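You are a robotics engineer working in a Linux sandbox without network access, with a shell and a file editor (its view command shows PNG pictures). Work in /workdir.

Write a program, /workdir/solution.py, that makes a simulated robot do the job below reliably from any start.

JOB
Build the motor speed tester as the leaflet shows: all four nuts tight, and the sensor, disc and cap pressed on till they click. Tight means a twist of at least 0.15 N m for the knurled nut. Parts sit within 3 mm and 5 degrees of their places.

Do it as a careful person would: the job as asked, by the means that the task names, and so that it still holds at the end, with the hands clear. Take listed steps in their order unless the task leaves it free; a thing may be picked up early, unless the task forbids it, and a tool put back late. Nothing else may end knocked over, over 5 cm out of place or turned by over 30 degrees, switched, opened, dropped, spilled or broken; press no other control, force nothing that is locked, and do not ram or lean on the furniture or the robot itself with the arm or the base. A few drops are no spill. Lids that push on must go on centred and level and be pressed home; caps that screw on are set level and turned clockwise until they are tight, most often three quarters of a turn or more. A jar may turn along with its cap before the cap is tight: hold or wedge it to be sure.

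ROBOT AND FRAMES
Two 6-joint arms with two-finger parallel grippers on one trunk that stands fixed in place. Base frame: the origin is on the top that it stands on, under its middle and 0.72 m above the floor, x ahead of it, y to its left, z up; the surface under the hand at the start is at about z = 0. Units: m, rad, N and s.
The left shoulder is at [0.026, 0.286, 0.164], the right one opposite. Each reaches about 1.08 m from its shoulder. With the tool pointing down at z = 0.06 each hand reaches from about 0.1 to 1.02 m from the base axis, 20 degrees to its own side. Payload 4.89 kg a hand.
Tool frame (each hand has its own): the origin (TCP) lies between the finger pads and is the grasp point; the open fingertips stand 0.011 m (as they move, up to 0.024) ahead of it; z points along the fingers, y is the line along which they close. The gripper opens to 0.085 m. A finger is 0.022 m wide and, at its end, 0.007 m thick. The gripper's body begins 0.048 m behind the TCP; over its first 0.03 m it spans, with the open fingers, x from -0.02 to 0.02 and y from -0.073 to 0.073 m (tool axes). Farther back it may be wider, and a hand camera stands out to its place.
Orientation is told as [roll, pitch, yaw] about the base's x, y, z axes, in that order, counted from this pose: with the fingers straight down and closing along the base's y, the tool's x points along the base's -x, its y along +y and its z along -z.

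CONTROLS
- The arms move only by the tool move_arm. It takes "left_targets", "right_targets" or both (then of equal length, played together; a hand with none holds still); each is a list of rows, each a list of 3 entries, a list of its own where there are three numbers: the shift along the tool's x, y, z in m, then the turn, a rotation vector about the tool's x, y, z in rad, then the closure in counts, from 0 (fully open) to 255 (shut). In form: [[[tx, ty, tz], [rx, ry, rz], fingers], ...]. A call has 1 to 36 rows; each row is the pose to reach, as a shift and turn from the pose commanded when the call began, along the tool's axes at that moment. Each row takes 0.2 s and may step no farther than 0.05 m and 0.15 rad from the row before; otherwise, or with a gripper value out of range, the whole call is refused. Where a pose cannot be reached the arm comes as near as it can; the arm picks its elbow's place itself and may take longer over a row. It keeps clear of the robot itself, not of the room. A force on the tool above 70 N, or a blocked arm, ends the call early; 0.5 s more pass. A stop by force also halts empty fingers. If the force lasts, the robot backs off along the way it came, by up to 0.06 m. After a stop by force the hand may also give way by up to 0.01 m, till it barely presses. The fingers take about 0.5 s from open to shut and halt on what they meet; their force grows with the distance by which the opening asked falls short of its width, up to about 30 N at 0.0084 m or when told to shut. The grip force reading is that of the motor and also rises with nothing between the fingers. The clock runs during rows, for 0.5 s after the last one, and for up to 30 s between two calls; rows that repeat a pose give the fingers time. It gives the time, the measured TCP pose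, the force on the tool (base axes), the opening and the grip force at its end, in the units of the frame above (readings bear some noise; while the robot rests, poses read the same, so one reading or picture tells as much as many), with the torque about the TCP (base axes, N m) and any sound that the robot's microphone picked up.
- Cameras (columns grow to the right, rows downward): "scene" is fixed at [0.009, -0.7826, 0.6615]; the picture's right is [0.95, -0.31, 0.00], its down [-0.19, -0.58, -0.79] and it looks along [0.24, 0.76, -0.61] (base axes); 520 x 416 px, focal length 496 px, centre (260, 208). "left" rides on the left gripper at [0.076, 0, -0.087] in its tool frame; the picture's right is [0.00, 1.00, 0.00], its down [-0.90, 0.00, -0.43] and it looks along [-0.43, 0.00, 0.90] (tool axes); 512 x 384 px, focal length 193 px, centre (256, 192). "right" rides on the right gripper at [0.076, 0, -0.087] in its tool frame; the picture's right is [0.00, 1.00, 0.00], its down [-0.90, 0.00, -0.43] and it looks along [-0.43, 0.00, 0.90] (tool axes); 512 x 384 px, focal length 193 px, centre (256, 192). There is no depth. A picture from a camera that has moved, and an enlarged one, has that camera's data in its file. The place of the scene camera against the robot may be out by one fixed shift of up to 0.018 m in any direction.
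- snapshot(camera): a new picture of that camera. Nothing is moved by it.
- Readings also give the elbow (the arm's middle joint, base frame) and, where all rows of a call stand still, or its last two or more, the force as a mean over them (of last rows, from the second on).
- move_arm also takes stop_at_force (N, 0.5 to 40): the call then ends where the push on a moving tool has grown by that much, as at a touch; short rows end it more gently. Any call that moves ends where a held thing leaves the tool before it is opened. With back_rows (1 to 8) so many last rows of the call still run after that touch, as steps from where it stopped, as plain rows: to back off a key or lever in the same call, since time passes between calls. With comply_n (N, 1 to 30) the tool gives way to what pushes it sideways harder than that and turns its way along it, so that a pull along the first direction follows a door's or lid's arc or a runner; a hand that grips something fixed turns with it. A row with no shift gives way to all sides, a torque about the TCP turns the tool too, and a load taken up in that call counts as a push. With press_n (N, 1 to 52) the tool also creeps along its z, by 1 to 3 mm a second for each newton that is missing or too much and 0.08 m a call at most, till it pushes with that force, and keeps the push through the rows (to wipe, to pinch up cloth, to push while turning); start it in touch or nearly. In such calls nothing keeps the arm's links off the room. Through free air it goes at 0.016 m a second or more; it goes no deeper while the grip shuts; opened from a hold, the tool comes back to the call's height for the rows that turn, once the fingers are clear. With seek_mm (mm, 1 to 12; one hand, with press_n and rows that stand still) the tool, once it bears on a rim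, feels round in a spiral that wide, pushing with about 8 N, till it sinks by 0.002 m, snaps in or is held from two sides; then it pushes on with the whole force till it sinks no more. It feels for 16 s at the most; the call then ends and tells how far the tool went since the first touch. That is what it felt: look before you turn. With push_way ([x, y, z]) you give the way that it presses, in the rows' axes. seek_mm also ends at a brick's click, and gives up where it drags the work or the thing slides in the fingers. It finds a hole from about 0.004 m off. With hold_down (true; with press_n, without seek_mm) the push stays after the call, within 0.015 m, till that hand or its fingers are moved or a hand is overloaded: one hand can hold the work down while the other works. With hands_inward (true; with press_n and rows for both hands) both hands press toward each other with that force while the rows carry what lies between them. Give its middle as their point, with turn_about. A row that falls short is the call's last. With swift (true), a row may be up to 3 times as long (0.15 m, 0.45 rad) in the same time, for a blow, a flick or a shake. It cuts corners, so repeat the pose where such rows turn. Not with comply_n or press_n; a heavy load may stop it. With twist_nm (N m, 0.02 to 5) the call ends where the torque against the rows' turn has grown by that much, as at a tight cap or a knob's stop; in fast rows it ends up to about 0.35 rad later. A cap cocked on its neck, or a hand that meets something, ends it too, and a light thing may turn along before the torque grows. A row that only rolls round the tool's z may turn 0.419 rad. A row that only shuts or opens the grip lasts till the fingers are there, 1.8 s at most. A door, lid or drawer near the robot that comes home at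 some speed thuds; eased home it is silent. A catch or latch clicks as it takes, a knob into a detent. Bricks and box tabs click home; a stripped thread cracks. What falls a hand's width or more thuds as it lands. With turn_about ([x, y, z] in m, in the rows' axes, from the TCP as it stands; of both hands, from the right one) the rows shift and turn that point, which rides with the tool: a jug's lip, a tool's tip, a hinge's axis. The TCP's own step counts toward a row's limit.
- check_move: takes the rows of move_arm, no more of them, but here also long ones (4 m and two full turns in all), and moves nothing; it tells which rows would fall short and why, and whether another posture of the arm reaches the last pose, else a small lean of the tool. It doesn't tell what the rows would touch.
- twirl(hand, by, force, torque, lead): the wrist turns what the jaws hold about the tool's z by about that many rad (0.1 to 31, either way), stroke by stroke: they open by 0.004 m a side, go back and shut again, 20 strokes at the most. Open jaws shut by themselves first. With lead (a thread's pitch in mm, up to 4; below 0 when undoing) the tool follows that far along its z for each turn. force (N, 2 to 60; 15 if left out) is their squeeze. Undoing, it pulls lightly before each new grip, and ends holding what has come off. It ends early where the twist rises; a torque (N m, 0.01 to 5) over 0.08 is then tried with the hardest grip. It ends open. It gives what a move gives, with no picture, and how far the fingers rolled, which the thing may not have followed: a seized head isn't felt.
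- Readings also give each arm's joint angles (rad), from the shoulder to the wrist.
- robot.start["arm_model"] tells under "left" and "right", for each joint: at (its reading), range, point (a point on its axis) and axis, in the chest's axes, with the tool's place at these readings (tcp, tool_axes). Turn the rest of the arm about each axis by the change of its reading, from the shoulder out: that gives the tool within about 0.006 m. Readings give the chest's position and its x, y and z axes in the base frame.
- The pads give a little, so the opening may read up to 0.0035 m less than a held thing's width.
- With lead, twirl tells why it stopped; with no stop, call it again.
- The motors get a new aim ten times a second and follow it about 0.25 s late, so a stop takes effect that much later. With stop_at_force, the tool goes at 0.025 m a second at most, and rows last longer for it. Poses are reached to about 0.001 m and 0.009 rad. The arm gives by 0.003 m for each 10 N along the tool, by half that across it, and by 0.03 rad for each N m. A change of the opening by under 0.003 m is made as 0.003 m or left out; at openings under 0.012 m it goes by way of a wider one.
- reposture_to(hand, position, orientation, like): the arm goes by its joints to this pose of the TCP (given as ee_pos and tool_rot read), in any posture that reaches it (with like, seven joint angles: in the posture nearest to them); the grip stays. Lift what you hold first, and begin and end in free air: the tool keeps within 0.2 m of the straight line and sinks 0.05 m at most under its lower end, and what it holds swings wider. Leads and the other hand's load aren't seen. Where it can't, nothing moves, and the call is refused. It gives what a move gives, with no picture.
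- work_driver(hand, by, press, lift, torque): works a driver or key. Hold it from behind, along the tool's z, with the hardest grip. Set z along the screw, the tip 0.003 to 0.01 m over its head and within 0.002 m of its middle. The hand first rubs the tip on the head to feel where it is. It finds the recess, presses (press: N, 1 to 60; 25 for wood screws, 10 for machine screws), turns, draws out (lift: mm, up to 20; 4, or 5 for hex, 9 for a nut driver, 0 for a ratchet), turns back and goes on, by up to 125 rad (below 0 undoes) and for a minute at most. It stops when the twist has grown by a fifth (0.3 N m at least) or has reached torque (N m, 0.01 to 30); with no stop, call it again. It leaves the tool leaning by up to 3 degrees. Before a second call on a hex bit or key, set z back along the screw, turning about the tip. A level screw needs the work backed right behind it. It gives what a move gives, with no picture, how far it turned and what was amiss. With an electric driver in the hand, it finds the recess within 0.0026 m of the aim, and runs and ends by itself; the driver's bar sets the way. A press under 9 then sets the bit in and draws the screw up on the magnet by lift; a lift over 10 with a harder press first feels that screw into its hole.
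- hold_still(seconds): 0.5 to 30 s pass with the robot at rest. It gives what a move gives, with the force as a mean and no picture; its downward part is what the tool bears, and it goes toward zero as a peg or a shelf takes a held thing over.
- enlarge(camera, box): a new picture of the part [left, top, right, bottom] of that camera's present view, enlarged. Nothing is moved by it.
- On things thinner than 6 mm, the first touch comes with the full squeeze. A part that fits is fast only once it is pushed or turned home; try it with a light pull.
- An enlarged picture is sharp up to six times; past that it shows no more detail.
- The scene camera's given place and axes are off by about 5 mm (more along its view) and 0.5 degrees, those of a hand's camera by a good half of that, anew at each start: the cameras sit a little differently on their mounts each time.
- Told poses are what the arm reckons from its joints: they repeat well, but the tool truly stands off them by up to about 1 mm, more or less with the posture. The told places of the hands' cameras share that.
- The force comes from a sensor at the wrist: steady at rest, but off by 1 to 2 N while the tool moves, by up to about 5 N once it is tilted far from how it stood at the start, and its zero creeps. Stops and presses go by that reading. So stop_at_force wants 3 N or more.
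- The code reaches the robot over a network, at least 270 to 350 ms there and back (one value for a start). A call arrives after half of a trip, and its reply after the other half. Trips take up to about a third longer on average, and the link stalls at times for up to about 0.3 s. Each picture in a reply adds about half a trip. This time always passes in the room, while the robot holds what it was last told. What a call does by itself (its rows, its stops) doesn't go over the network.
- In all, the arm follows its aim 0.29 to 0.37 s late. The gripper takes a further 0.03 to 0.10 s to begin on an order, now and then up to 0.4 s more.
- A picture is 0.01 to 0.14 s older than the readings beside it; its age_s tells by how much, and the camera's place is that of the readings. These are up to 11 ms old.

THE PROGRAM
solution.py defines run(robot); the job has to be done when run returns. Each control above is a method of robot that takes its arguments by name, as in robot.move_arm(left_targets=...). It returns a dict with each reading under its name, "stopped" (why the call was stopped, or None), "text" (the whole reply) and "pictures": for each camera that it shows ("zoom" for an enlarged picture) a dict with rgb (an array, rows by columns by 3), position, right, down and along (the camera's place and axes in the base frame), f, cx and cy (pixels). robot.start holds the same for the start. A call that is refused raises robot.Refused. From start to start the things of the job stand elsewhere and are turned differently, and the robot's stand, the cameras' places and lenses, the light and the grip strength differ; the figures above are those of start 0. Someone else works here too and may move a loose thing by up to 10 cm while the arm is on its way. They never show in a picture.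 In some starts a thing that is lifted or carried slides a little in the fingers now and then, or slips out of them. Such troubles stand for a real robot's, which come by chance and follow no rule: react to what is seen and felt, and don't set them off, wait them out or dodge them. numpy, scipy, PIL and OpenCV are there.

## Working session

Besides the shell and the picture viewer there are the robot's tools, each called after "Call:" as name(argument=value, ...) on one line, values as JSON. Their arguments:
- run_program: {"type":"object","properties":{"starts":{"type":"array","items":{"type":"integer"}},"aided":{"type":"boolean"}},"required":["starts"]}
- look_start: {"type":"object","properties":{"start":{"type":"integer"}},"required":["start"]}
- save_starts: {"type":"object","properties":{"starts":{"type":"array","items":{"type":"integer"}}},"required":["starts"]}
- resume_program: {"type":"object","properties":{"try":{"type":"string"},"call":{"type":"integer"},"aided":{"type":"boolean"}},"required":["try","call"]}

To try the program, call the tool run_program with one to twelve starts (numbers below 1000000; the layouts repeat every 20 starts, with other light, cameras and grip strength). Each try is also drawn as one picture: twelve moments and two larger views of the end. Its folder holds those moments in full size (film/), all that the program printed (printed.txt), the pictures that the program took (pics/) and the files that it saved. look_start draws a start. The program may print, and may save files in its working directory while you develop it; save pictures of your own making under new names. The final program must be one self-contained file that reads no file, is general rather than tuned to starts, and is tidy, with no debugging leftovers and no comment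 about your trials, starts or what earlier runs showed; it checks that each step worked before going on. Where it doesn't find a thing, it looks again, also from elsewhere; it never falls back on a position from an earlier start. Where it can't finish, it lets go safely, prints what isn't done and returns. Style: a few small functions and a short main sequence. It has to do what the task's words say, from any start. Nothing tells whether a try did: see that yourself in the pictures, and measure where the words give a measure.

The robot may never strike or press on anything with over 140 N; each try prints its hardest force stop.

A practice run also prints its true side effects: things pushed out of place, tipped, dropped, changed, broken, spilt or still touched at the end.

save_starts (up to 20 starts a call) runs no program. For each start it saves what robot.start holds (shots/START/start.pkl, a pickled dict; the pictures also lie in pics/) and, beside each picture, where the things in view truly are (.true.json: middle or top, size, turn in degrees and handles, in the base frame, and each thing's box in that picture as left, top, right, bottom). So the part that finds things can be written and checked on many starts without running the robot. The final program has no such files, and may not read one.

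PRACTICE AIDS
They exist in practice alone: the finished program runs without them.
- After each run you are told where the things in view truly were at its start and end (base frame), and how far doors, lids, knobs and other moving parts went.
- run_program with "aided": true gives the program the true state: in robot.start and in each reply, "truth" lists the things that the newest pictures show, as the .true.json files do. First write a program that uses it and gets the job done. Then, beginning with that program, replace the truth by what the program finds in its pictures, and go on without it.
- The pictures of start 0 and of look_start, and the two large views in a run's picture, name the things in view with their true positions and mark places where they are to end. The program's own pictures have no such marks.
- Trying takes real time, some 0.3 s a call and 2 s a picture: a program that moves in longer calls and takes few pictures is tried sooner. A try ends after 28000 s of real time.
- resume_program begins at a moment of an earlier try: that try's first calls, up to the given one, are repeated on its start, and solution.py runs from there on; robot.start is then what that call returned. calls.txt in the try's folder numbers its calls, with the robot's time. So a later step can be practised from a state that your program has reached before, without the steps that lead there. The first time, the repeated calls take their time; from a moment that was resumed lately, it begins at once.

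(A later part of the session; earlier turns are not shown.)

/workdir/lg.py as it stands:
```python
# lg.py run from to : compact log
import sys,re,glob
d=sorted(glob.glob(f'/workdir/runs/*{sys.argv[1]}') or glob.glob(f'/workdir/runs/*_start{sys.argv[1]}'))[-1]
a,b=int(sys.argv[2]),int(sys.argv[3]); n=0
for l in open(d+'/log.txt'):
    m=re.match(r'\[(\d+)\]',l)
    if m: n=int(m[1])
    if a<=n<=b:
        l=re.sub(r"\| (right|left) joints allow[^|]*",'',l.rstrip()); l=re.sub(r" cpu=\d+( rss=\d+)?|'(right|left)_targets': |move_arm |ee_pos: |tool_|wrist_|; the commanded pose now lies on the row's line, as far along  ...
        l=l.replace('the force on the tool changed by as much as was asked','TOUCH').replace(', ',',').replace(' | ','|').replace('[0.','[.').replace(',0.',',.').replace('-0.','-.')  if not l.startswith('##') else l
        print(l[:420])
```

```bash
cd /workdir && python3 lg.py 030_start183 267 274 | cut -c1-260; python3 lg.py 030_start183 300 314 | grep -v -E "picture|go/travel"| cut -c1-260 | tail -14;  python3 lg.py 030_start183 335 362 | grep -E -A1 "grasp|PUT" | cut -c1-260 | head -30; echo; python3 lg.py 030_start196 139 147 | cut -c1-260
```

```text
[267] {16 rows last [.3504,-.3315,.0402] [-.001,-.002,1.833] 202} <inspect/go/travel>
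    time: 1127.7|[.2496,-.5237,.1731]|rot: [.002,.0,-1.052]|force: [-.5,.1,1.2]|torque: [-.01,-.05,.02]|opening: 0.018|grip_force: 0.2 
[268] enlarge {camera: right,box: [214,77,300,161]} <inspect/spot/look>
## M inspect [268] <sensor [224.3, -479.4, 0.0] yaw-1.6 tilt0.0 s1.00> d [0.3, -0.4, 0.0] [0.0, 0.0, -1.6]
[269] {19 rows last [.0362,.0248,.0228] [.265,-.148,2.109] 129} <grasp/go/travel>
    time: 1133.3|[.2527,-.4802,.15]|rot: [-.002,-.253,3.116]|force: [.2,.8,2.5]|torque: [-.13,-.07,.04]|opening: 0.0422|grip_force: 0.0 
[270] {3 rows last [.0001,.0,.0748] [-.0,.001,-.0] 129} <pick/grasp/straight>
    time: 1134.9|[.2344,-.4793,.0778]|rot: [.002,-.25,3.114]|force: [-.3,.6,1.8]|torque: [-.09,-.12,.03]|opening: 0.0422|grip_force: 0.0 
[271] enlarge {camera: right,box: [216,159,301,223]} <grasp/spot/look>
## M grasp [271] <sensor [225.2, -479.0, 0.0] yaw-1.4 tilt0.0 s0.74> d [0.9, 0.4, 0.0] [0.0, 0.0, 0.2]
[272] {2 rows last [.0009,-.0003,.0098] [-.001,.0,-.003] 129} <pick/grasp/straight>
    time: 1136.9|[.233,-.4789,.0683]|rot: [.002,-.25,3.114]|force: [-.1,1.0,2.1]|torque: [-.15,-.1,.06]|opening: 0.0422|grip_force: 0.0 
[273] {2 rows last [.0,.0,.0351] [.0,-.0,-.0] 129,stop_at_force: 6} <pick/grasp/straight>
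    time: 1139.2|[.2251,-.4787,.0371]|rot: [.002,-.25,3.114]|force: [-.6,.7,2.4]|torque: [-.1,-.19,.04]|opening: 0.0422|grip_force: 0.0|right hand out of reach,approached as far as the arm can: row 1 (row 1: the arm would meet the robots body; short by 0.003 m
## FAILED something is in the fingers way
[274] {2 rows last [-.0,-.0,.0] [.0,.0,.0] 104} <back_off/let_go/set_fingers>
    time: 1140.8|[.2252,-.4787,.037]|rot: [.002,-.25,3.114]|force: [-.4,.8,2.5]|mean force: [-.47,.7,2.6]|torque: [-.12,-.17,.05]|opening: 0.0507|grip_force: 0.0 
    time: 1223.8|[.2532,-.4806,.1503]|rot: [.003,-.25,3.116]|force: [-.5,1.6,1.2]|torque: [-.22,-.13,.07]|opening: 0.036|grip_force: 0.1 
[309] {3 rows last [-.0001,-.0001,.075] [.0,-.0,.0] 147} <pick/grasp/straight>
    time: 1225.4|[.2345,-.4793,.0779]|rot: [.0,-.251,3.114]|force: [.1,.8,1.9]|torque: [-.12,-.07,.05]|opening: 0.036|grip_force: 0.0 
[310] enlarge {camera: right,box: [216,159,301,223]} <grasp/spot/look>
## M grasp [310] <sensor [225.2, -479.1, 0.0] yaw-1.6 tilt0.0 s0.74> d [1.0, 0.4, 0.0] [0.0, 0.0, -0.0]
[311] {2 rows last [.0009,-.0003,.0098] [.0,.0,.0] 147} <pick/grasp/straight>
    time: 1227.5|[.233,-.4793,.0681]|rot: [.0,-.251,3.114]|force: [-.3,.2,1.8]|torque: [-.03,-.12,.02]|opening: 0.036|grip_force: 0.1 
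[312] {2 rows last [-.0,-.0,.035] [.0,.0,.0] 147,stop_at_force: 6} <pick/grasp/straight>
    time: 1229.7|[.225,-.4789,.0373]|rot: [.0,-.251,3.114]|force: [-.4,1.6,2.5]|torque: [-.22,-.18,.07]|opening: 0.036|grip_force: 0.0|right hand out of reach,approached as far as the arm can: row 1 (row 1: the arm would meet the robots body; short by 0.003 m 
## FAILED something is in the fingers way
[313] {2 rows last [-.0,.0,-.0] [.0,.0,.0] 123} <back_off/let_go/set_fingers>
    time: 1231.3|[.2251,-.4788,.037]|rot: [.0,-.251,3.114]|force: [-.6,1.7,2.5]|mean force: [-.68,1.71,2.42]|torque: [-.24,-.18,.07]|opening: 0.0439|grip_force: 0.0 
[314] {3 rows last [-.0,.0,-.06] [.0,.0,.0] 123,stop_at_force: 20} <back_off/let_go/straight>
    time: 1234.9|[.2396,-.4792,.0955]|rot: [.0,-.251,3.114]|force: [-.2,1.1,2.1]|torque: [-.16,-.12,.02]|opening: 0.0439|grip_force: 0.1 
[349] {11 rows last [.0218,.0478,.0308] [.229,.41,-1.001] 129} <grasp/go/travel>
    time: 1320.3|[.2807,-.4811,.1423]|rot: [.0,.45,-.026]|force: [.2,1.3,2.5]|torque: [-.18,-.17,.09]|opening: 0.0408|grip_force: 0.1 
[350] {3 rows last [.0001,.0,.0751] [-.0,.0,.0] 129} <pick/grasp/straight>
    time: 1321.9|[.248,-.4799,.0751]|rot: [.0,.45,-.026]|force: [.1,2.2,2.8]|torque: [-.29,-.2,.15]|opening: 0.0408|grip_force: 0.1 
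[351] enlarge {camera: right,box: [215,167,300,231]} <grasp/spot/look>
## M grasp [351] <sensor [224.5, -479.4, 0.0] yaw-1.6 tilt0.0 s1.00> d [0.3, 0.1, 0.0] [0.0, 0.0, 0.0]
[352] {2 rows last [-.0002,.0001,.01] [-.0,.0,-.0] 129} <pick/grasp/straight>
    time: 1323.8|[.243,-.4795,.0658]|rot: [.0,.45,-.026]|force: [-.2,2.5,2.7]|torque: [-.33,-.24,.16]|opening: 0.0408|grip_force: 0.0 
[353] {2 rows last [-.0002,-.0001,.035] [.0,-.0,-.0] 129,stop_at_force: 6} <pick/grasp/straight>
    time: 1326.5|[.2283,-.4797,.0345]|rot: [.0,.45,-.026]|force: [.0,1.9,2.7]|torque: [-.26,-.2,.14]|opening: 0.0408|grip_force: 0.1 
[354] {2 rows last [.0,.0,-.0] [-.0,-.0,.0] 255} <pick/grasp/set_fingers>
    time: 1328.1|[.2284,-.4797,.0346]|rot: [.0,.45,-.026]|force: [.2,2.1,3.2]|mean force: [.0,2.07,2.94]|torque: [-.28,-.21,.14]|opening: 0.0279|grip_force: 45.7 
--
## PUT <sensor [360.6, -465.7, 0.0] yaw-30.1 tilt0.0 s0.00>
[361] {7 rows last [.0167,.0,-.0855] [.0,-.449,-.001] 147} <inspect/go/travel>

[139] {6 rows last [-.0495,.1868,.0606] [-.001,-.001,-.262] 57} <inspect/go/travel>
    time: 309.5|[.1688,.1209,.1725]|rot: [-.003,-.002,1.046]|force: [.9,-.7,-.2]|torque: [.07,.09,.0]|opening: 0.0656|grip_force: 0.0 
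[140] enlarge {camera: right,box: [211,91,296,159]} <inspect/spot/look>
## M inspect [140] <nut [143.1, 75.7, 0.0] yaw0.0 tilt0.0 s1.00> d [-0.9, -0.3, 0.0] [0.0, 0.0, 0.0]
[141] {4 rows last [.0519,.0004,.0249] [-.001,-.0,.001] 147} <grasp/go/travel>
    time: 314.5|[.143,.076,.1484]|rot: [.002,.0,1.045]|force: [.8,-.6,.0]|torque: [.08,.1,.03]|opening: 0.0355|grip_force: 0.1 
[142] {3 rows last [.0001,-.0001,.0752] [.001,.0,-.0] 147} <pick/grasp/straight>
    time: 316.2|[.1436,.0759,.0732]|rot: [.002,.0,1.045]|force: [.5,-.4,.3]|torque: [.06,.05,.02]|opening: 0.0355|grip_force: 0.0 
[143] enlarge {camera: right,box: [211,170,296,234]} <grasp/spot/look>
## M grasp [143] <nut [142.8, 75.6, 0.0] yaw0.0 tilt0.0 s0.98> d [-0.3, -0.2, 0.0] [0.0, 0.0, 0.0]
[144] {2 rows last [.0004,.0003,.0101] [.0,.0,-.001] 147} <pick/grasp/straight>
    time: 318.3|[.1428,.0751,.0626]|rot: [.002,.0,1.045]|force: [.3,-.5,-.1]|torque: [.06,.03,.0]|opening: 0.0355|grip_force: 0.0 
[145] {2 rows last [-.0001,.0,.0349] [-.0,-.0,-.0] 147,stop_at_force: 6} <pick/grasp/straight>
    time: 321.0|[.143,.075,.0276]|rot: [.002,.0,1.045]|force: [.2,-.3,.6]|torque: [.03,.0,.01]|opening: 0.0355|grip_force: 0.1 
[146] {2 rows last [-.0,.0,-.0] [.0,.0,-.0] 255} <pick/grasp/set_fingers>
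    time: 322.7|[.143,.075,.0276]|rot: [.002,.0,1.045]|force: [.5,-.6,-.1]|mean force: [.49,-.54,.15]|torque: [.08,.05,.01]|opening: 0.0|grip_force: 35.9 
## FAILED the fingers did not close on the nut
[147] {2 rows last [-.0,.0,-.0] [-.0,-.0,-.0] 231} <back_off/let_go/set_fingers>
    time: 324.3|[.143,.075,.0275]|rot: [.002,.0,1.045]|force: [.4,-.6,.2]|mean force: [.49,-.5,.17]|torque: [.07,.03,.02]|opening: 0.008|grip_force: 0.0 
```

```bash
cd /workdir && python3 lg.py 030_start191 418 436 | grep -v -E "go/travel|let_go"| cut -c1-250; python3 lg.py 030_start191 450 472 | grep -v -E "go/travel|let_go" | cut -c1-250; grep -h "CONFIRM disc" runs/0[23]*/log.txt | awk '{print $NF}' | tr '\n' ' '
```

```text
[418] {3 rows last [-.0,-.0,-.06] [-.0,-.0,.0] 255} <fetch/pick/straight>
    time: 1451.4|[.266,-.27,.1142]|rot: [.0,.0,.358]|force: [-.8,-.1,-.9]|torque: [.0,-.1,.01]|opening: 0.026|grip_force: 39.8 
    time: 1454.5|[.1484,-.0414,.2197]|rot: [.0,-.002,.483]|force: [-.9,-.3,-.3]|torque: [.02,-.12,.01]|opening: 0.026|grip_force: 39.5 
[420] enlarge {camera: right,box: [109,59,259,262]} <follow_tester/spot/look>
## M follow_tester [420] <top plate [187.9, -117.3, 104.0] yaw-2.0 tilt0.0 s0.91> d [-0.3, 0.3, 0.0] [0.0, 0.0, 0.0]
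[421] enlarge {camera: right,box: [168,139,345,295]} <line_up/measure_held/look>
## M measure_held [421] <disc [148.6, -40.5, 189.3] yaw-2.4 tilt0.1 s1.00> d [0.6, 0.7, -0.8] [0.0, 0.2, -0.1]
[422] {4 rows last [.0007,-.0855,-.0011] [-.001,-.003,-.002] 255} <fit/line_up/straight>
    time: 1457.3|[.1879,-.118,.2208]|rot: [-.002,.0,.483]|force: [-.6,.7,-1.0]|torque: [-.1,-.06,.02]|opening: 0.026|grip_force: 39.9 
[423] {2 rows last [.0002,-.0,.0249] [-.0,-.0,-.0] 255} <fit/line_up/straight>
    time: 1458.7|[.1873,-.1182,.1965]|rot: [-.002,-.002,.483]|force: [-.6,.2,.5]|torque: [-.03,-.09,.04]|opening: 0.026|grip_force: 40.0 
[424] {3 rows last [.0001,.0,.0411] [.0,.0,.0] 255,stop_at_force: 8} <fit/lower/straight>
    time: 1461.2|[.188,-.118,.1662]|rot: [.0,-.002,.483]|force: [-.8,-.5,1.4]|torque: [.04,-.14,.01]|opening: 0.026|grip_force: 39.6|stopped in row 2: TOUCH
## LEFT disc [0.3, 0.0, 6.8, -0.6, 1.1, -1.6]
[425] {4 rows last [.0,.0,-.0] [.0,.0,.0] 255,press_n: 15,push_way: [np.float64(0.0019999986666669333),np.float64(-.0),np.float64(0.9999980000006667)],seek_mm: 4} <fit/lower/press>
    time: 1469.2|[.1891,-.1182,.1663]|rot: [-.002,.009,.484]|force: [-1.4,.2,1.2]|mean force: [-1.5,-1.45,7.69]|torque: [-.09,-.07,.01]|opening: 0.026|grip_force: 39.4|the right tool went since the first touch: [.0012,-.0003,.0002]|stopped in row 4: 
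## SOUGHT disc [1.2, -0.4, 6.9, -7.9, 9.6, -0.6]
[426] enlarge {camera: right,box: [169,140,346,294]} <lower/measure_held/look>
## M measure_held [426] <disc [188.7, -117.2, 129.9] yaw-5.5 tilt0.5 s0.99> d [-0.2, 0.5, -6.0] [0.0, -0.2, -3.2]
[427] {2 rows last [-.0,.0,.0049] [.0,-.0,-.0] 255,stop_at_force: 8} <fit/lower/straight>
    time: 1471.0|[.189,-.1182,.1662]|rot: [-.002,.009,.484]|force: [-1.3,.2,1.1]|torque: [-.06,-.12,.02]|opening: 0.026|grip_force: 39.6|stopped in row 2: TOUCH
## LEFT disc [0.7, -0.1, 0.8, -6.1, 6.0, -56.3]
[428] {4 rows last [.0,-.0,-.0] [.0,-.0,-.0] 255,press_n: 35,push_way: [np.float64(-.008999878500492074),np.float64(0.0019999176672676816),np.float64(0.9999575003550405)]} <fit/click_home/press>
    time: 1472.7|[.1889,-.1182,.1648]|rot: [-.002,.007,.484]|force: [-6.7,-6.0,30.9]|mean force: [-5.78,-4.76,24.2]|torque: [-.24,.1,.01]|opening: 0.026|grip_force: 39.7|heard: snap
## PRESSED disc -0.5665583639538341 [snap]
    time: 1475.3|[.1889,-.1183,.1648]|rot: [-.002,.007,.484]|force: [-.6,.6,.5]|mean force: [-.63,.59,.51]|torque: [-.09,-.08,.01]|opening: 0.0348|grip_force: 0.0 
    time: 1478.8|[.1893,-.1181,.2131]|rot: [-.002,.007,.484]|force: [-.4,-.1,-1.1]|torque: [.01,-.05,.0]|opening: 0.0348|grip_force: 0.2 
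    time: 1480.7|[.2317,-.073,.1997]|rot: [.0,.002,.785]|force: [-.6,.0,.3]|torque: [-.02,-.06,.01]|opening: 0.0348|grip_force: 0.1 
[432] enlarge {camera: right,box: [179,33,333,194]} <inspect/spot/look>
## M inspect [432] <disc [188.4, -117.3, 128.6] yaw-5.5 tilt0.0 s1.00> d [0.5, -0.1, -0.4] [0.0, 0.0, -3.2]
[433] enlarge {camera: right,box: [140,0,394,271]} <follow_tester/spot/look>
## M follow_tester [433] <top plate [188.0, -117.4, 104.0] yaw-1.9 tilt0.0 s0.93> d [0.1, -0.0, 0.0] [0.0, 0.0, 0.0]
## CONFIRM disc [0.4, -0.1, -0.4] -3.2
## FAILED the disc does not sit true
    time: 1483.4|[.232,-.0728,.1994]|rot: [.0,.002,.785]|force: [-.5,-.1,.4]|mean force: [-.51,-.13,.51]|torque: [.0,-.05,.02]|opening: 0.0428|grip_force: 0.0 
    time: 1486.9|[.2315,-.0728,.2598]|rot: [.0,.002,.785]|force: [-.4,-.4,-.2]|torque: [.05,-.05,.0]|opening: 0.0428|grip_force: 0.1 
    time: 1489.7|[.3298,.2077,.2808]|rot: [.002,.182,.002]|force: [.1,-.3,.7]|torque: [.06,-.01,.02]|opening: 0.0428|grip_force: 0.0 
    time: 1517.7|[.2315,-.0731,.2001]|rot: [-.004,.0,.783]|force: [-.5,.3,-.3]|torque: [-.06,-.07,.01]|opening: 0.0428|grip_force: 0.1 
[451] enlarge {camera: right,box: [180,34,333,194]} <inspect/spot/look>
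## M inspect [451] <disc [188.6, -117.1, 128.4] yaw-5.5 tilt0.0 s1.00> d [0.5, -0.1, -0.6] [0.0, 0.0, -3.2]
[452] enlarge {camera: right,box: [141,0,394,271]} <follow_tester/spot/look>
## M follow_tester [452] <top plate [188.3, -117.3, 104.0] yaw-2.0 tilt0.0 s0.90> d [0.1, -0.0, 0.0] [0.0, 0.0, -0.0]
    time: 1522.9|[.1882,-.117,.2776]|rot: [.004,-.002,.428]|force: [-.1,-.3,-.1]|torque: [.04,-.01,.0]|opening: 0.0329|grip_force: 0.0 
[454] {3 rows last [-.0,-.0,.075] [.0,.0,-.0] 156} <take_at_seat/grasp/straight>
    time: 1524.4|[.1881,-.1169,.203]|rot: [.004,-.002,.43]|force: [-.1,-.3,-.3]|torque: [.03,.01,.01]|opening: 0.0329|grip_force: 0.1 
[455] enlarge {camera: right,box: [192,133,318,249]} <grasp/spot/look>
## M grasp [455] <disc [188.4, -117.4, 128.4] yaw-5.5 tilt0.0 s1.00> d [-0.1, -0.3, 0.0] [0.0, 0.0, 0.0]
[456] {2 rows last [.0002,-.0002,.0101] [.0,-.0,-.0] 156} <take_at_seat/grasp/straight>
    time: 1526.3|[.1887,-.1181,.1932]|rot: [.004,-.002,.428]|force: [-.7,.0,-.4]|torque: [.0,-.09,.02]|opening: 0.0329|grip_force: 0.1 
[457] {2 rows last [-.0,.0001,.0351] [.0,-.0,.0] 156,stop_at_force: 6} <take_at_seat/grasp/straight>
    time: 1528.8|[.1887,-.1179,.1582]|rot: [.004,-.002,.428]|force: [-.5,.2,.5]|torque: [-.04,-.07,.02]|opening: 0.0329|grip_force: 0.0 
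[458] {2 rows last [-.0,.0,-.0] [-.0,-.0,-.0] 255} <take_at_seat/grasp/set_fingers>
    time: 1530.3|[.1887,-.1181,.1583]|rot: [.004,-.002,.428]|force: [.0,-1.1,.7]|mean force: [-.14,-.65,.5]|torque: [-.03,-.07,.0]|opening: 0.026|grip_force: 39.5 
[459] {2 rows last [.0001,.0005,-.0005] [.0,.0,-.055] 255} <fit/take_at_seat/straight>
    time: 1531.6|[.1884,-.1181,.1584]|rot: [-.002,.002,.473]|force: [-.9,-5.0,1.6]|torque: [-.03,-.02,-.25]|opening: 0.026|grip_force: 38.9 
[460] {2 rows last [-.0,.0,.0035] [-.0,-.0,.0] 255,stop_at_force: 8} <fit/lower/straight>
    time: 1533.0|[.1884,-.1182,.1584]|rot: [-.002,.002,.471]|force: [-.3,-1.2,1.1]|torque: [-.02,-.08,-.04]|opening: 0.026|grip_force: 40.2|stopped in row 2: TOUCH
## LEFT disc [0.2, -1.2, -0.5, -2.7, 0.7, -11.8]
[461] {4 rows last [.0,.0,-.0] [.0,.0,-.0] 255,press_n: 35,push_way: [np.float64(-.0019999986666669337),np.float64(0.0019999946666709335),np.float64(0.9999960000053335)]} <fit/click_home/press>
    time: 1534.7|[.189,-.1181,.156]|rot: [-.003,.0,.473]|force: [-5.2,-6.4,29.7]|mean force: [-4.49,-5.45,23.59]|torque: [-.18,.13,.03]|opening: 0.026|grip_force: 40.1 
## PRESSED disc -2.8742403043971185 [snap]
    time: 1537.1|[.189,-.1181,.156]|rot: [-.002,.002,.473]|force: [-.3,.3,.3]|mean force: [-.24,.22,.45]|torque: [-.05,-.05,.02]|opening: 0.0348|grip_force: 0.0 
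    time: 1540.6|[.1888,-.1183,.2056]|rot: [-.002,.0,.473]|force: [-.4,-.3,-.1]|torque: [.04,-.03,.01]|opening: 0.0348|grip_force: 0.0 
    time: 1542.4|[.2318,-.0728,.1994]|rot: [.002,.002,.785]|force: [-.8,-.4,.1]|torque: [.05,-.1,.01]|opening: 0.0343|grip_force: 0.2 
[465] enlarge {camera: right,box: [179,33,332,194]} <inspect/spot/look>
## M inspect [465] <disc [187.9, -117.1, 128.5] yaw-4.4 tilt0.0 s1.00> d [-0.3, 0.0, -0.5] [0.0, 0.0, -2.1]
[466] enlarge {camera: right,box: [139,0,394,272]} <follow_tester/spot/look>
## M follow_tester [466] <top plate [187.9, -117.3, 104.0] yaw-2.0 tilt0.0 s0.90> d [-0.3, -0.1, 0.0] [0.0, 0.0, 0.0]
## CONFIRM disc [0.0, 0.1, -0.5] -2.1
## STEP 13 cap after call 466 t 1542.4
    time: 1547.2|[.6135,-.3811,.1732]|rot: [.002,.0,-.266]|force: [-.1,.5,-.2]|torque: [-.08,-.01,.02]|opening: 0.0343|grip_force: 0.1 
[468] enlarge {camera: right,box: [214,86,299,160]} <inspect/spot/look>
## M inspect [468] <cap [563.5, -367.5, 0.0] yaw0.0 tilt0.0 s0.97> d [-0.5, -0.5, 0.0] [0.0, 0.0, 0.0]
    time: 1553.0|[.5635,-.3668,.1467]|rot: [.0,.0,.787]|force: [-.3,-.2,.3]|torque: [.03,-.04,.01]|opening: 0.0408|grip_force: 0.1 
[470] {3 rows last [.0002,-.0001,.075] [.0,.0,.0] 135} <pick/grasp/straight>
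    time: 1554.5|[.5636,-.367,.0718]|rot: [.0,.0,.787]|force: [-.8,-.2,.2]|torque: [.02,-.11,.02]|opening: 0.0404|grip_force: 0.2 
[471] enlarge {camera: right,box: [213,167,299,232]} <grasp/spot/look>
## M grasp [471] <cap [563.5, -368.0, 0.0] yaw0.0 tilt0.0 s0.83> d [-0.0, -0.5, 0.0] [0.0, 0.0, 0.0]
[472] {2 rows last [.0006,-.0004,.01] [.0,.0,.0] 135} <pick/grasp/straight>
    time: 1556.4|[.5634,-.368,.0622]|rot: [.0,.0,.787]|force: [-.4,.3,-.4]|torque: [-.05,-.06,.01]|opening: 0.0408|grip_force: 0.0 
-0.0 -0.3 -0.2 -0.2 -0.1 0.3 0.1 -0.1 -0.1 -0.2 0.3 0.1 -0.0 -0.0 -0.3 0.2 0.1 0.1 -0.1 -0.1 -0.0 -3.2 -2.1 0.2 -0.1 0.1 
```

```bash
cd /workdir && ls && wc -l src/* && cat build.sh
```

```text
ba.py
build.sh
cal27.pkl
cal7.pkl
dat.py
dev.py
e1.py
ed.py
fl.py
grid.py
lean.py
lg.py
lib.py
lib0.py
main.py
map.py
metro.py
mont.py
ng.py
o1.txt
o2.txt
ortho0.py
pics
rec.pkl
runs
see.py
see2.py
shots
side.py
solution.py
src
src_v0
src_v1
src_v2
src_v3
src_v4
src_v5
src_v6
src_v7
start0
t1.py
t10.py
t11.py
t12.py
t13.py
t14.py
t15.py
t16.py
t2.py
t20.py
t21.py
t22.py
t23.py
t24.py
t25.py
t26.py
t27.py
t28.py
t29.py
t3.py
t30.py
t31.py
t32.py
t33.py
t34.py
t35.py
t36.py
t37.py
t4.py
t40.py
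t41.py
t42.py
t43.py
t44.py
t45.py
t46.py
t47.py
t48.py
t5.py
t50.py
t51.py
t52.py
t53.py
t54.py
t55.py
t56.py
t57.py
t58.py
t59.py
t6.py
t60.py
t61.py
t62.py
t63.py
t64.py
t65.py
t66.py
t67.py
t68.py
t69.py
t7.py
t70.py
t71.py
t72.py
t73.py
t74.py
t75.py
t76.py
t8.py
t9.py
tab.py
tab2.py
x_att.py
x_drag.py
x_drop.py
x_fall.py
x_fall2.py
x_reach.py
x_servo.py
x_trunk.py
   79 src/a_geom.py
  222 src/b_shapes.py
  361 src/c_vision.py
  170 src/d_arm.py
  253 src/e_bench.py
  290 src/f_hold.py
  251 src/g_build.py
 1626 total
#!/bin/sh
# [STOP=k] ./build.sh [final | RUN CALL (embed that state for resume_program)] ; STOP=k ends before step k
cd /workdir
if [ "$1" = final ]; then cat src/*.py | grep -v 'robot.note(' > solution.py; else cat src/*.py dev.py > solution.py; fi
if [ -n "$2" ]; then echo "_RESUME=($2,'$(base64 -w0 runs/$1/state_$2.z)')" >> solution.py; fi
if [ -n "$STOP" ]; then echo "_STOP=$STOP" >> solution.py; fi
if [ -n "$EXTRA" ]; then cat $EXTRA >> solution.py; fi
python3 -c "import solution"
```

```bash
cd /workdir && cat src/a_geom.py src/b_shapes.py
```

```text
"""Build the motor speed tester: posts, top plate, nuts, motor, sensor, disc and cap.

One arm does the work while the other stands aside. Every part is found by laying its known
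outline over the hand camera's pictures, is measured again in the fingers, and is then set
down by feel. Poses are 4 x 4 matrices in the base frame. A part's origin is the middle of
its foot; the hand's is the TCP, with z pointing up the fingers and y along their closing.
"""
import re
from contextlib import suppress
from dataclasses import dataclass, field, replace
from functools import cache, partial
from itertools import chain, product

import cv2
import numpy as np
from scipy.spatial import ConvexHull
from scipy.spatial.transform import Rotation

PI = np.pi


class Failed(Exception):
    """A step did not work."""


class OutOfReach(Failed):
    """A move was not begun, because there is no clear way for it."""


# ---------------------------------------------------------------- poses

def pose(x=0.0, y=0.0, z=0.0, yaw=0.0, pitch=0.0, roll=0.0):
    T = np.eye(4)
    T[:3, :3] = Rotation.from_euler("xyz", [roll, pitch, yaw]).as_matrix()
    T[:3, 3] = x, y, z
    return T


def nudge(step):
    """The pose made of a shift (first three) and a rotation vector (last three)."""
    T = np.eye(4)
    T[:3, :3] = cv2.Rodrigues(np.array(step[3:6], float))[0]
    T[:3, 3] = step[:3]
    return T


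def step_to(A, B):
    """The shift and rotation vector from pose A to pose B, in the axes of A."""
    T = inv(A) @ B
    return np.r_[T[:3, 3], Rotation.from_matrix(T[:3, :3]).as_rotvec()]


def inv(T):
    return np.linalg.inv(T)


def moved(T, points):
    return np.asarray(points) @ T[:3, :3].T + T[:3, 3]


def raised(T, dz):
    return pose(z=dz) @ T


def yaw_of(T):
    return np.arctan2(T[1, 0] - T[0, 1], T[0, 0] + T[1, 1])


def tilt_of(T):
    return np.arccos(np.clip(T[2, 2], -1, 1))


def wrap(angle, period=2 * PI):
    return (angle + period / 2) % period - period / 2


def apart(A, B):
    """The level distance between two poses."""
    return np.hypot(*(A[:2, 3] - B[:2, 3]))


# ---------------------------------------------------------------- shapes (drawn in mm)

def ring(radius, x=0, y=0, sides=32):
    angles = np.linspace(0, 2 * PI, sides, endpoint=False)
    return [x, y] + radius / np.cos(PI / sides) * np.c_[np.cos(angles), np.sin(angles)]


def oblong(half_x, half_y, x=0, y=0):
    return [x, y] + np.array([(-1, -1), (1, -1), (1, 1), (-1, 1)]) * [half_x, half_y]


def wrapped(*outlines):
    points = np.vstack(outlines)
    return points[ConvexHull(points).vertices]


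def rim(outline, z):
    return np.c_[outline, np.full(len(outline), z)]


def prism(outline, low, high):
    return np.r_[rim(outline, low), rim(outline, high)]


def frame(outline, low, high):
    """All the edges of a prism."""
    return [rim(outline, low), rim(outline, high)] + [prism([corner], low, high) for corner in outline]


def barrel(radius, low, high):
    """The rims of a cylinder, and its flanks as they show when it lies on its side."""
    return frame(ring(radius), low, high)[:2] + [prism([(0, y)], low, high) for y in (-radius, radius)]


def dotted(loops, spacing):
    """Points along the given closed outlines, and the outline's direction at each."""
    points, ways = [np.zeros((0, 3))], [np.zeros((0, 3))]
    for a, b in [line for loop in loops for line in zip(loop, np.roll(loop, -1, 0))]:
        length = np.linalg.norm(b - a)
        count = max(1, round(length / spacing))
        points.append(np.linspace(a, b, 2 * count + 1)[1::2])
        ways.append(np.tile((b - a) / length, (count, 1)))
    return np.vstack(points) / 1000, np.vstack(ways)


class Shape:
    """Convex blocks that fill a thing, and the closed outlines that a picture shows of it.

    The outlines repeat after a turn by the period. The key is the detail that does not.
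    The tint is a strong hue and the height at which it shows. Of a smooth thing only the silhouette counts.
    A long thing may rest on something with one end, and then rolls and leans by up to the angles given.
    """

    def __init__(self, name, blocks, outlines=(), spacing=3, period=0.0, key=(), tint=None,
                 smooth=False, leans=(0, 0)):
        self.name, self.period, self.tint, self.smooth = name, period, tint, smooth
        self.upright, self.lie, self.kinds = self, pose(), [self]
        hulls = [ConvexHull(block) for block in blocks]
        self.blocks = [hull.points[hull.vertices] / 1000 for hull in hulls]
        self.walls = [np.unique(hull.equations.round(5), axis=0) / [1, 1, 1, 1000] for hull in hulls]
        facets = np.vstack([hull.points[hull.simplices] for hull in hulls])
        skin = np.vstack([dotted(facets, 5)[0], *self.blocks])
        self.skin = skin[np.unique((skin / 0.003).round(), axis=0, return_index=True)[1]]
        self.radius = np.hypot(*skin[:, :2].T).max()
        self.height = skin[:, 2].max()
        self.play = (0.006, 0.006, 0.012 * any(leans), *leans, min(period / 2, 0.006 / self.radius))
        self.edges, self.ways = dotted(outlines, spacing)
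        self.key = dotted(key, 0.5)

    def distance(self, points):
        """How far points (in the shape's own axes) lie outside it, at the least."""
        return np.min([(points @ w[:, :3].T + w[:, 3]).max(-1) for w in self.walls], axis=0)


@dataclass(eq=False)
class Thing:
    shape: Shape
    pose: np.ndarray
    score: float = 0.0
    pivot: np.ndarray = field(default_factory=pose)

    def lowest(self):
        return moved(self.pose, self.shape.skin)[:, 2].min()

    def gap(self, other):
        rough = apart(self.pose, other.pose) - self.shape.radius - other.shape.radius
        if rough > 0.03 + 0.2 * (tilt_of(self.pose) + tilt_of(other.pose)):
            return 0.03
        T = inv(self.pose) @ other.pose
        return min(0.03, self.shape.distance(moved(T, other.shape.skin)).min(),
                   other.shape.distance(moved(inv(T), self.shape.skin)).min())

    def hides(self, points, eye):
        """Which of the points this thing hides from the eye."""
        points, eye = moved(inv(self.pose), points), moved(inv(self.pose), eye)
        hidden = np.zeros(len(points), bool)
        for walls in self.shape.walls:
            start = points @ walls[:, :3].T + walls[:, 3] + 0.0003
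            rise = (eye - points) @ walls[:, :3].T + 1e-12
            enter = np.where(rise < 0, -start / rise, 0).max(1)
            leave = np.where(rise > 0, -start / rise, 1).min(1)
            hidden |= (np.maximum(enter, 0) < leave) & (leave < 1)
        return hidden


class Fallen(Shape):
    """A part as it lies after a fall: spun about its axis, then tilted toward x, both in degrees.

    Its origin is on the table, under the point of its axis that is the given way up from its foot.
    Tipped back by a quarter turn at the most, it takes the shape given first.
    """

    def __init__(self, tipped, spin, tilt, way_up, outlines, key=(), period=2 * PI, leans=(0, 0)):
        part = tipped.upright
        lie = pose(pitch=np.radians(tilt)) @ pose(z=-way_up / 1000, yaw=np.radians(spin))
        lie = raised(lie, -Thing(part, lie).lowest())
        blocks = [1000 * moved(lie, block) for block in part.blocks]
        outlines, key = ([1000 * moved(lie, loop / 1000) for loop in loops] for loops in (outlines, key))
        tint = part.tint and (part.tint[0], 0.02)
        super().__init__(part.name, blocks, outlines, 3 if any(leans) else 1.5, period, key, tint, leans=leans)
        shown = ~Thing(self, pose()).hides(self.edges, np.array([0, 0, 0.3]))
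        self.edges, self.ways = self.edges[shown], self.ways[shown]
        self.upright, self.lie, self.tipped = part, lie, tipped
        part.kinds.append(self)


def gap(these, those):
    return min([a.gap(b) for a in these for b in those], default=0.03)


def stripe(index):
    angles = (index + 0.75) * PI / 12 + np.array([-1, -1, 1, 1]) * 0.0675
    return np.c_[np.cos(angles), np.sin(angles)] * np.array([33, 44.25, 44.25, 33])[:, None]


STUDS = [(x, y) for x in (-80, 80) for y in (-25, 25)]
PEGS = [(x, y) for x in (-22, 22) for y in (-22, 22)]
PLATE_RIM = np.array([(94, 37), (66, 37), (66, 29), (-66, 29), (-66, 37), (-94, 37)])
FLANGE = wrapped(ring(19.9), ring(5.3, 0, 23.5, 16), ring(5.3, 0, -23.5, 16))

BASE = Shape("base",
             [prism(oblong(100, 42), 0, 13)] + [prism(ring(3, *p, 8), 13, 119) for p in STUDS],
             [rim(oblong(99.9, 41.9), 13)] + [rim(ring(2, *p, 12), 120) for p in STUDS],
             spacing=5, period=PI)
POST = Shape("post", [prism(oblong(7.5, 7.5), 0, 90)],
             [rim(oblong(7.35, 7.35), 90), rim(ring(3.75, sides=16), 90)], spacing=1.5, period=PI / 2)
BOARD = Shape("peg board", [prism(oblong(40, 40), 0, 8), prism(oblong(25, 25), 8, 26)],
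              [rim(oblong(40, 40), 8)], period=PI / 2)
PLATE = Shape("top plate",
              [prism(oblong(66, 29), 0, 8), prism(oblong(14, 37, 80), 0, 8),
               prism(oblong(14, 37, -80), 0, 8), prism(oblong(2, 26), 8, 15)],
              [rim(np.r_[PLATE_RIM, -PLATE_RIM], 8), rim(ring(19), 8)]
              + [rim(ring(3.55, *p, 12), 8) for p in STUDS],
              spacing=4, period=PI, key=[rim(oblong(4.3, 10.3, -39), 8)], leans=(0.03, 0.1))
NUT = Shape("nut", [prism(ring(8), 0, 3.5), prism(ring(11), 3.5, 14)],
            [rim(ring(10.25), 14), rim(ring(3.3, sides=16), 14)], tint=(47, 0.014))
MOTOR = Shape("motor",
              [prism(ring(17), 0, 46), prism(ring(18), 46, 69), prism(FLANGE, 69, 74),
               prism(ring(7.75, sides=12), 74, 86), prism(ring(5, sides=12), 86, 117)],
              [rim(FLANGE, 74.2), rim(ring(2.4, 0, 23.5, 12), 74.2), rim(ring(2.4, 0, -23.5, 12), 74.2),
               rim(ring(7.85, sides=24), 86.2)], period=PI,
              key=[rim([(-3.8, 3), (3.8, 3)], 117.6)], tint=(42, 0.08))
SENSOR = Shape("sensor", [prism(oblong(11, 14), 7, 19), prism(oblong(4, 10), 0, 7)],
               [rim(oblong(11, 14), 19), rim(oblong(3, 3, 0, 5), 20), rim(oblong(3, 3, 0, -5), 20)],
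               spacing=2, period=PI, tint=(145, 0.019))
DISC = Shape("disc", [prism(ring(46, sides=24), 0, 3.7), prism(ring(12.5, sides=16), 3.7, 18)],
             [rim(stripe(k), 3.7) for k in range(24)], spacing=6, period=PI / 12,
             key=[rim([(-3.8, 3.45), (3.8, 3.45)], 18), rim(np.minimum(ring(5.35), [9, 3.45]), 18)])
CAP = Shape("cap", [prism(ring(12.9), 0.5, 18.3)], [rim(ring(12.9), 18.3), rim(ring(12.9), 0.5)],
            tint=(0, 0.018), smooth=True)

POST_DOWN = Fallen(POST, 0, 90, 45, [np.array([(-7.5, y, 45 + z) for y, z in oblong(7.4, 45)])],
                   period=PI, leans=(0.06, 0.2))
MOTOR_DOWN = Fallen(MOTOR, 0, 88, 80, barrel(17, 0, 16) + barrel(17, 16, 46)[2:] + barrel(17.8, 46, 69)
                    + barrel(20, 69, 74)[:2] + barrel(7.75, 74, 86) + barrel(5, 86, 116.5)[1:], leans=(0, 0.15))
NUT_LEANING = Fallen(NUT, 0, 49, 8.5, barrel(10.5, 3.7, 14) + [rim(ring(3.3, sides=16), 14)])
NUT_DOWN = Fallen(NUT, 0, 90, 8.5, barrel(10.8, 3.7, 14) + barrel(7.9, 0, 3.2))
NUT_OVER = Fallen(NUT_DOWN, 0, 180, 0, [rim(ring(10.8), 5), rim(ring(3.3, sides=16), 0)],
                  [rim(ring(9.2), 2.5)], period=0)
CAP_DOWN = Fallen(CAP, 0, 90, 9.5, barrel(12.9, 0.1, 18.9) + [rim(ring(13), 15.5)])
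CAP_OVER = Fallen(CAP_DOWN, 0, 180, 0, [rim(ring(12.9), 0.5), rim(ring(5.2), 0.5)],
                  [rim(ring(4, 5), 0.5)], period=0)
SENSOR_EDGES = (frame(oblong(11, 14), 7, 19) + frame(oblong(4, 10), 1, 7)
                + [rim(oblong(3, 3, 0, y), 20) for y in (-5, 5)])
SENSOR_LEANING, SENSOR_DOWN, SENSOR_STEEP, SENSOR_ON_END = (
    Fallen(SENSOR, spin, tilt, 13, SENSOR_EDGES) for spin, tilt in ((0, 40), (0, 90), (90, 54), (90, 90)))
SENSOR_OVER = Fallen(SENSOR_DOWN, 0, 180, 13, SENSOR_EDGES, period=PI)
OVERTURNED = {NUT: NUT_OVER, CAP: CAP_OVER}  # their outlines are much like those of the upright parts

PATCH = Shape("table", [prism(oblong(90, 90), 0, 1)], [rim(oblong(90, 90), 0)], spacing=90)
LEAFLET = Shape("leaflet",
                [np.r_[rim(oblong(97, 210, 97), 0), rim(oblong(21, 210, 173), 265)]],
                [np.array([(0, -210, 0), (0, 210, 0), (152, 210, 265), (152, -210, 265)])], spacing=10)
WALL = Shape("wall", [prism(oblong(100, 1000, 300), 0, 700)])  # seen from a leaflet's foot
TRUNK = Shape("trunk", [np.r_[prism(oblong(80, 55, -30), 0, 140), rim(oblong(80, 55, -130), 600)]])
COLUMN = Shape("arm's foot", [prism(ring(76, sides=16), 0, 25), prism(ring(62, sides=16), 25, 235)])
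HOUSING = Shape("arm's shoulder",
                [np.r_[prism(ring(66, sides=12), 0, 165), prism(ring(35, sides=12), 0, 205)]])
UPPER_ARM = Shape("upper arm", [prism(ring(52, sides=8), z, z + 100) for z in range(0, 400, 100)])


def tip_length(opening):
    """How far the fingertips stand ahead of the TCP."""
    return 0.057 * np.sqrt(1 - (opening / 0.114 - 0.104) ** 2) - 0.0329


@cache
def gripper(opening):
    """The hand's shape at an opening given in mm."""
    w, tip = opening / 2, -1000 * tip_length(opening / 1000)
    finger = [[(11, w, tip), (11, w + 7.5, tip), (11, w + 13, tip + 7), (11, w + 13, tip + 38),
               (11, w, tip + 38)],
              [(14, w + 8, tip + 20), (14, w + 14, tip + 20), (20, w + 34, tip + 45), (20, w, tip + 38),
               (20, 63 + w / 3, 65 + w * 0.7), (20, 30, 105), (20, 12, 60)]]
    blocks = [np.r_[np.multiply(part, [1, side, 1]), np.multiply(part, [-1, side, 1])]
              for part in finger for side in (-1, 1)]
    return Shape("hand", blocks + [
        prism(oblong(20, 30), 49, 103), prism(oblong(37, 30), 75, 103),
        prism(ring(46, sides=12), 103, 300),
        prism(oblong(13, 18, 43), 85, 125), prism(oblong(31, 14, -68), 84, 120)])
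```

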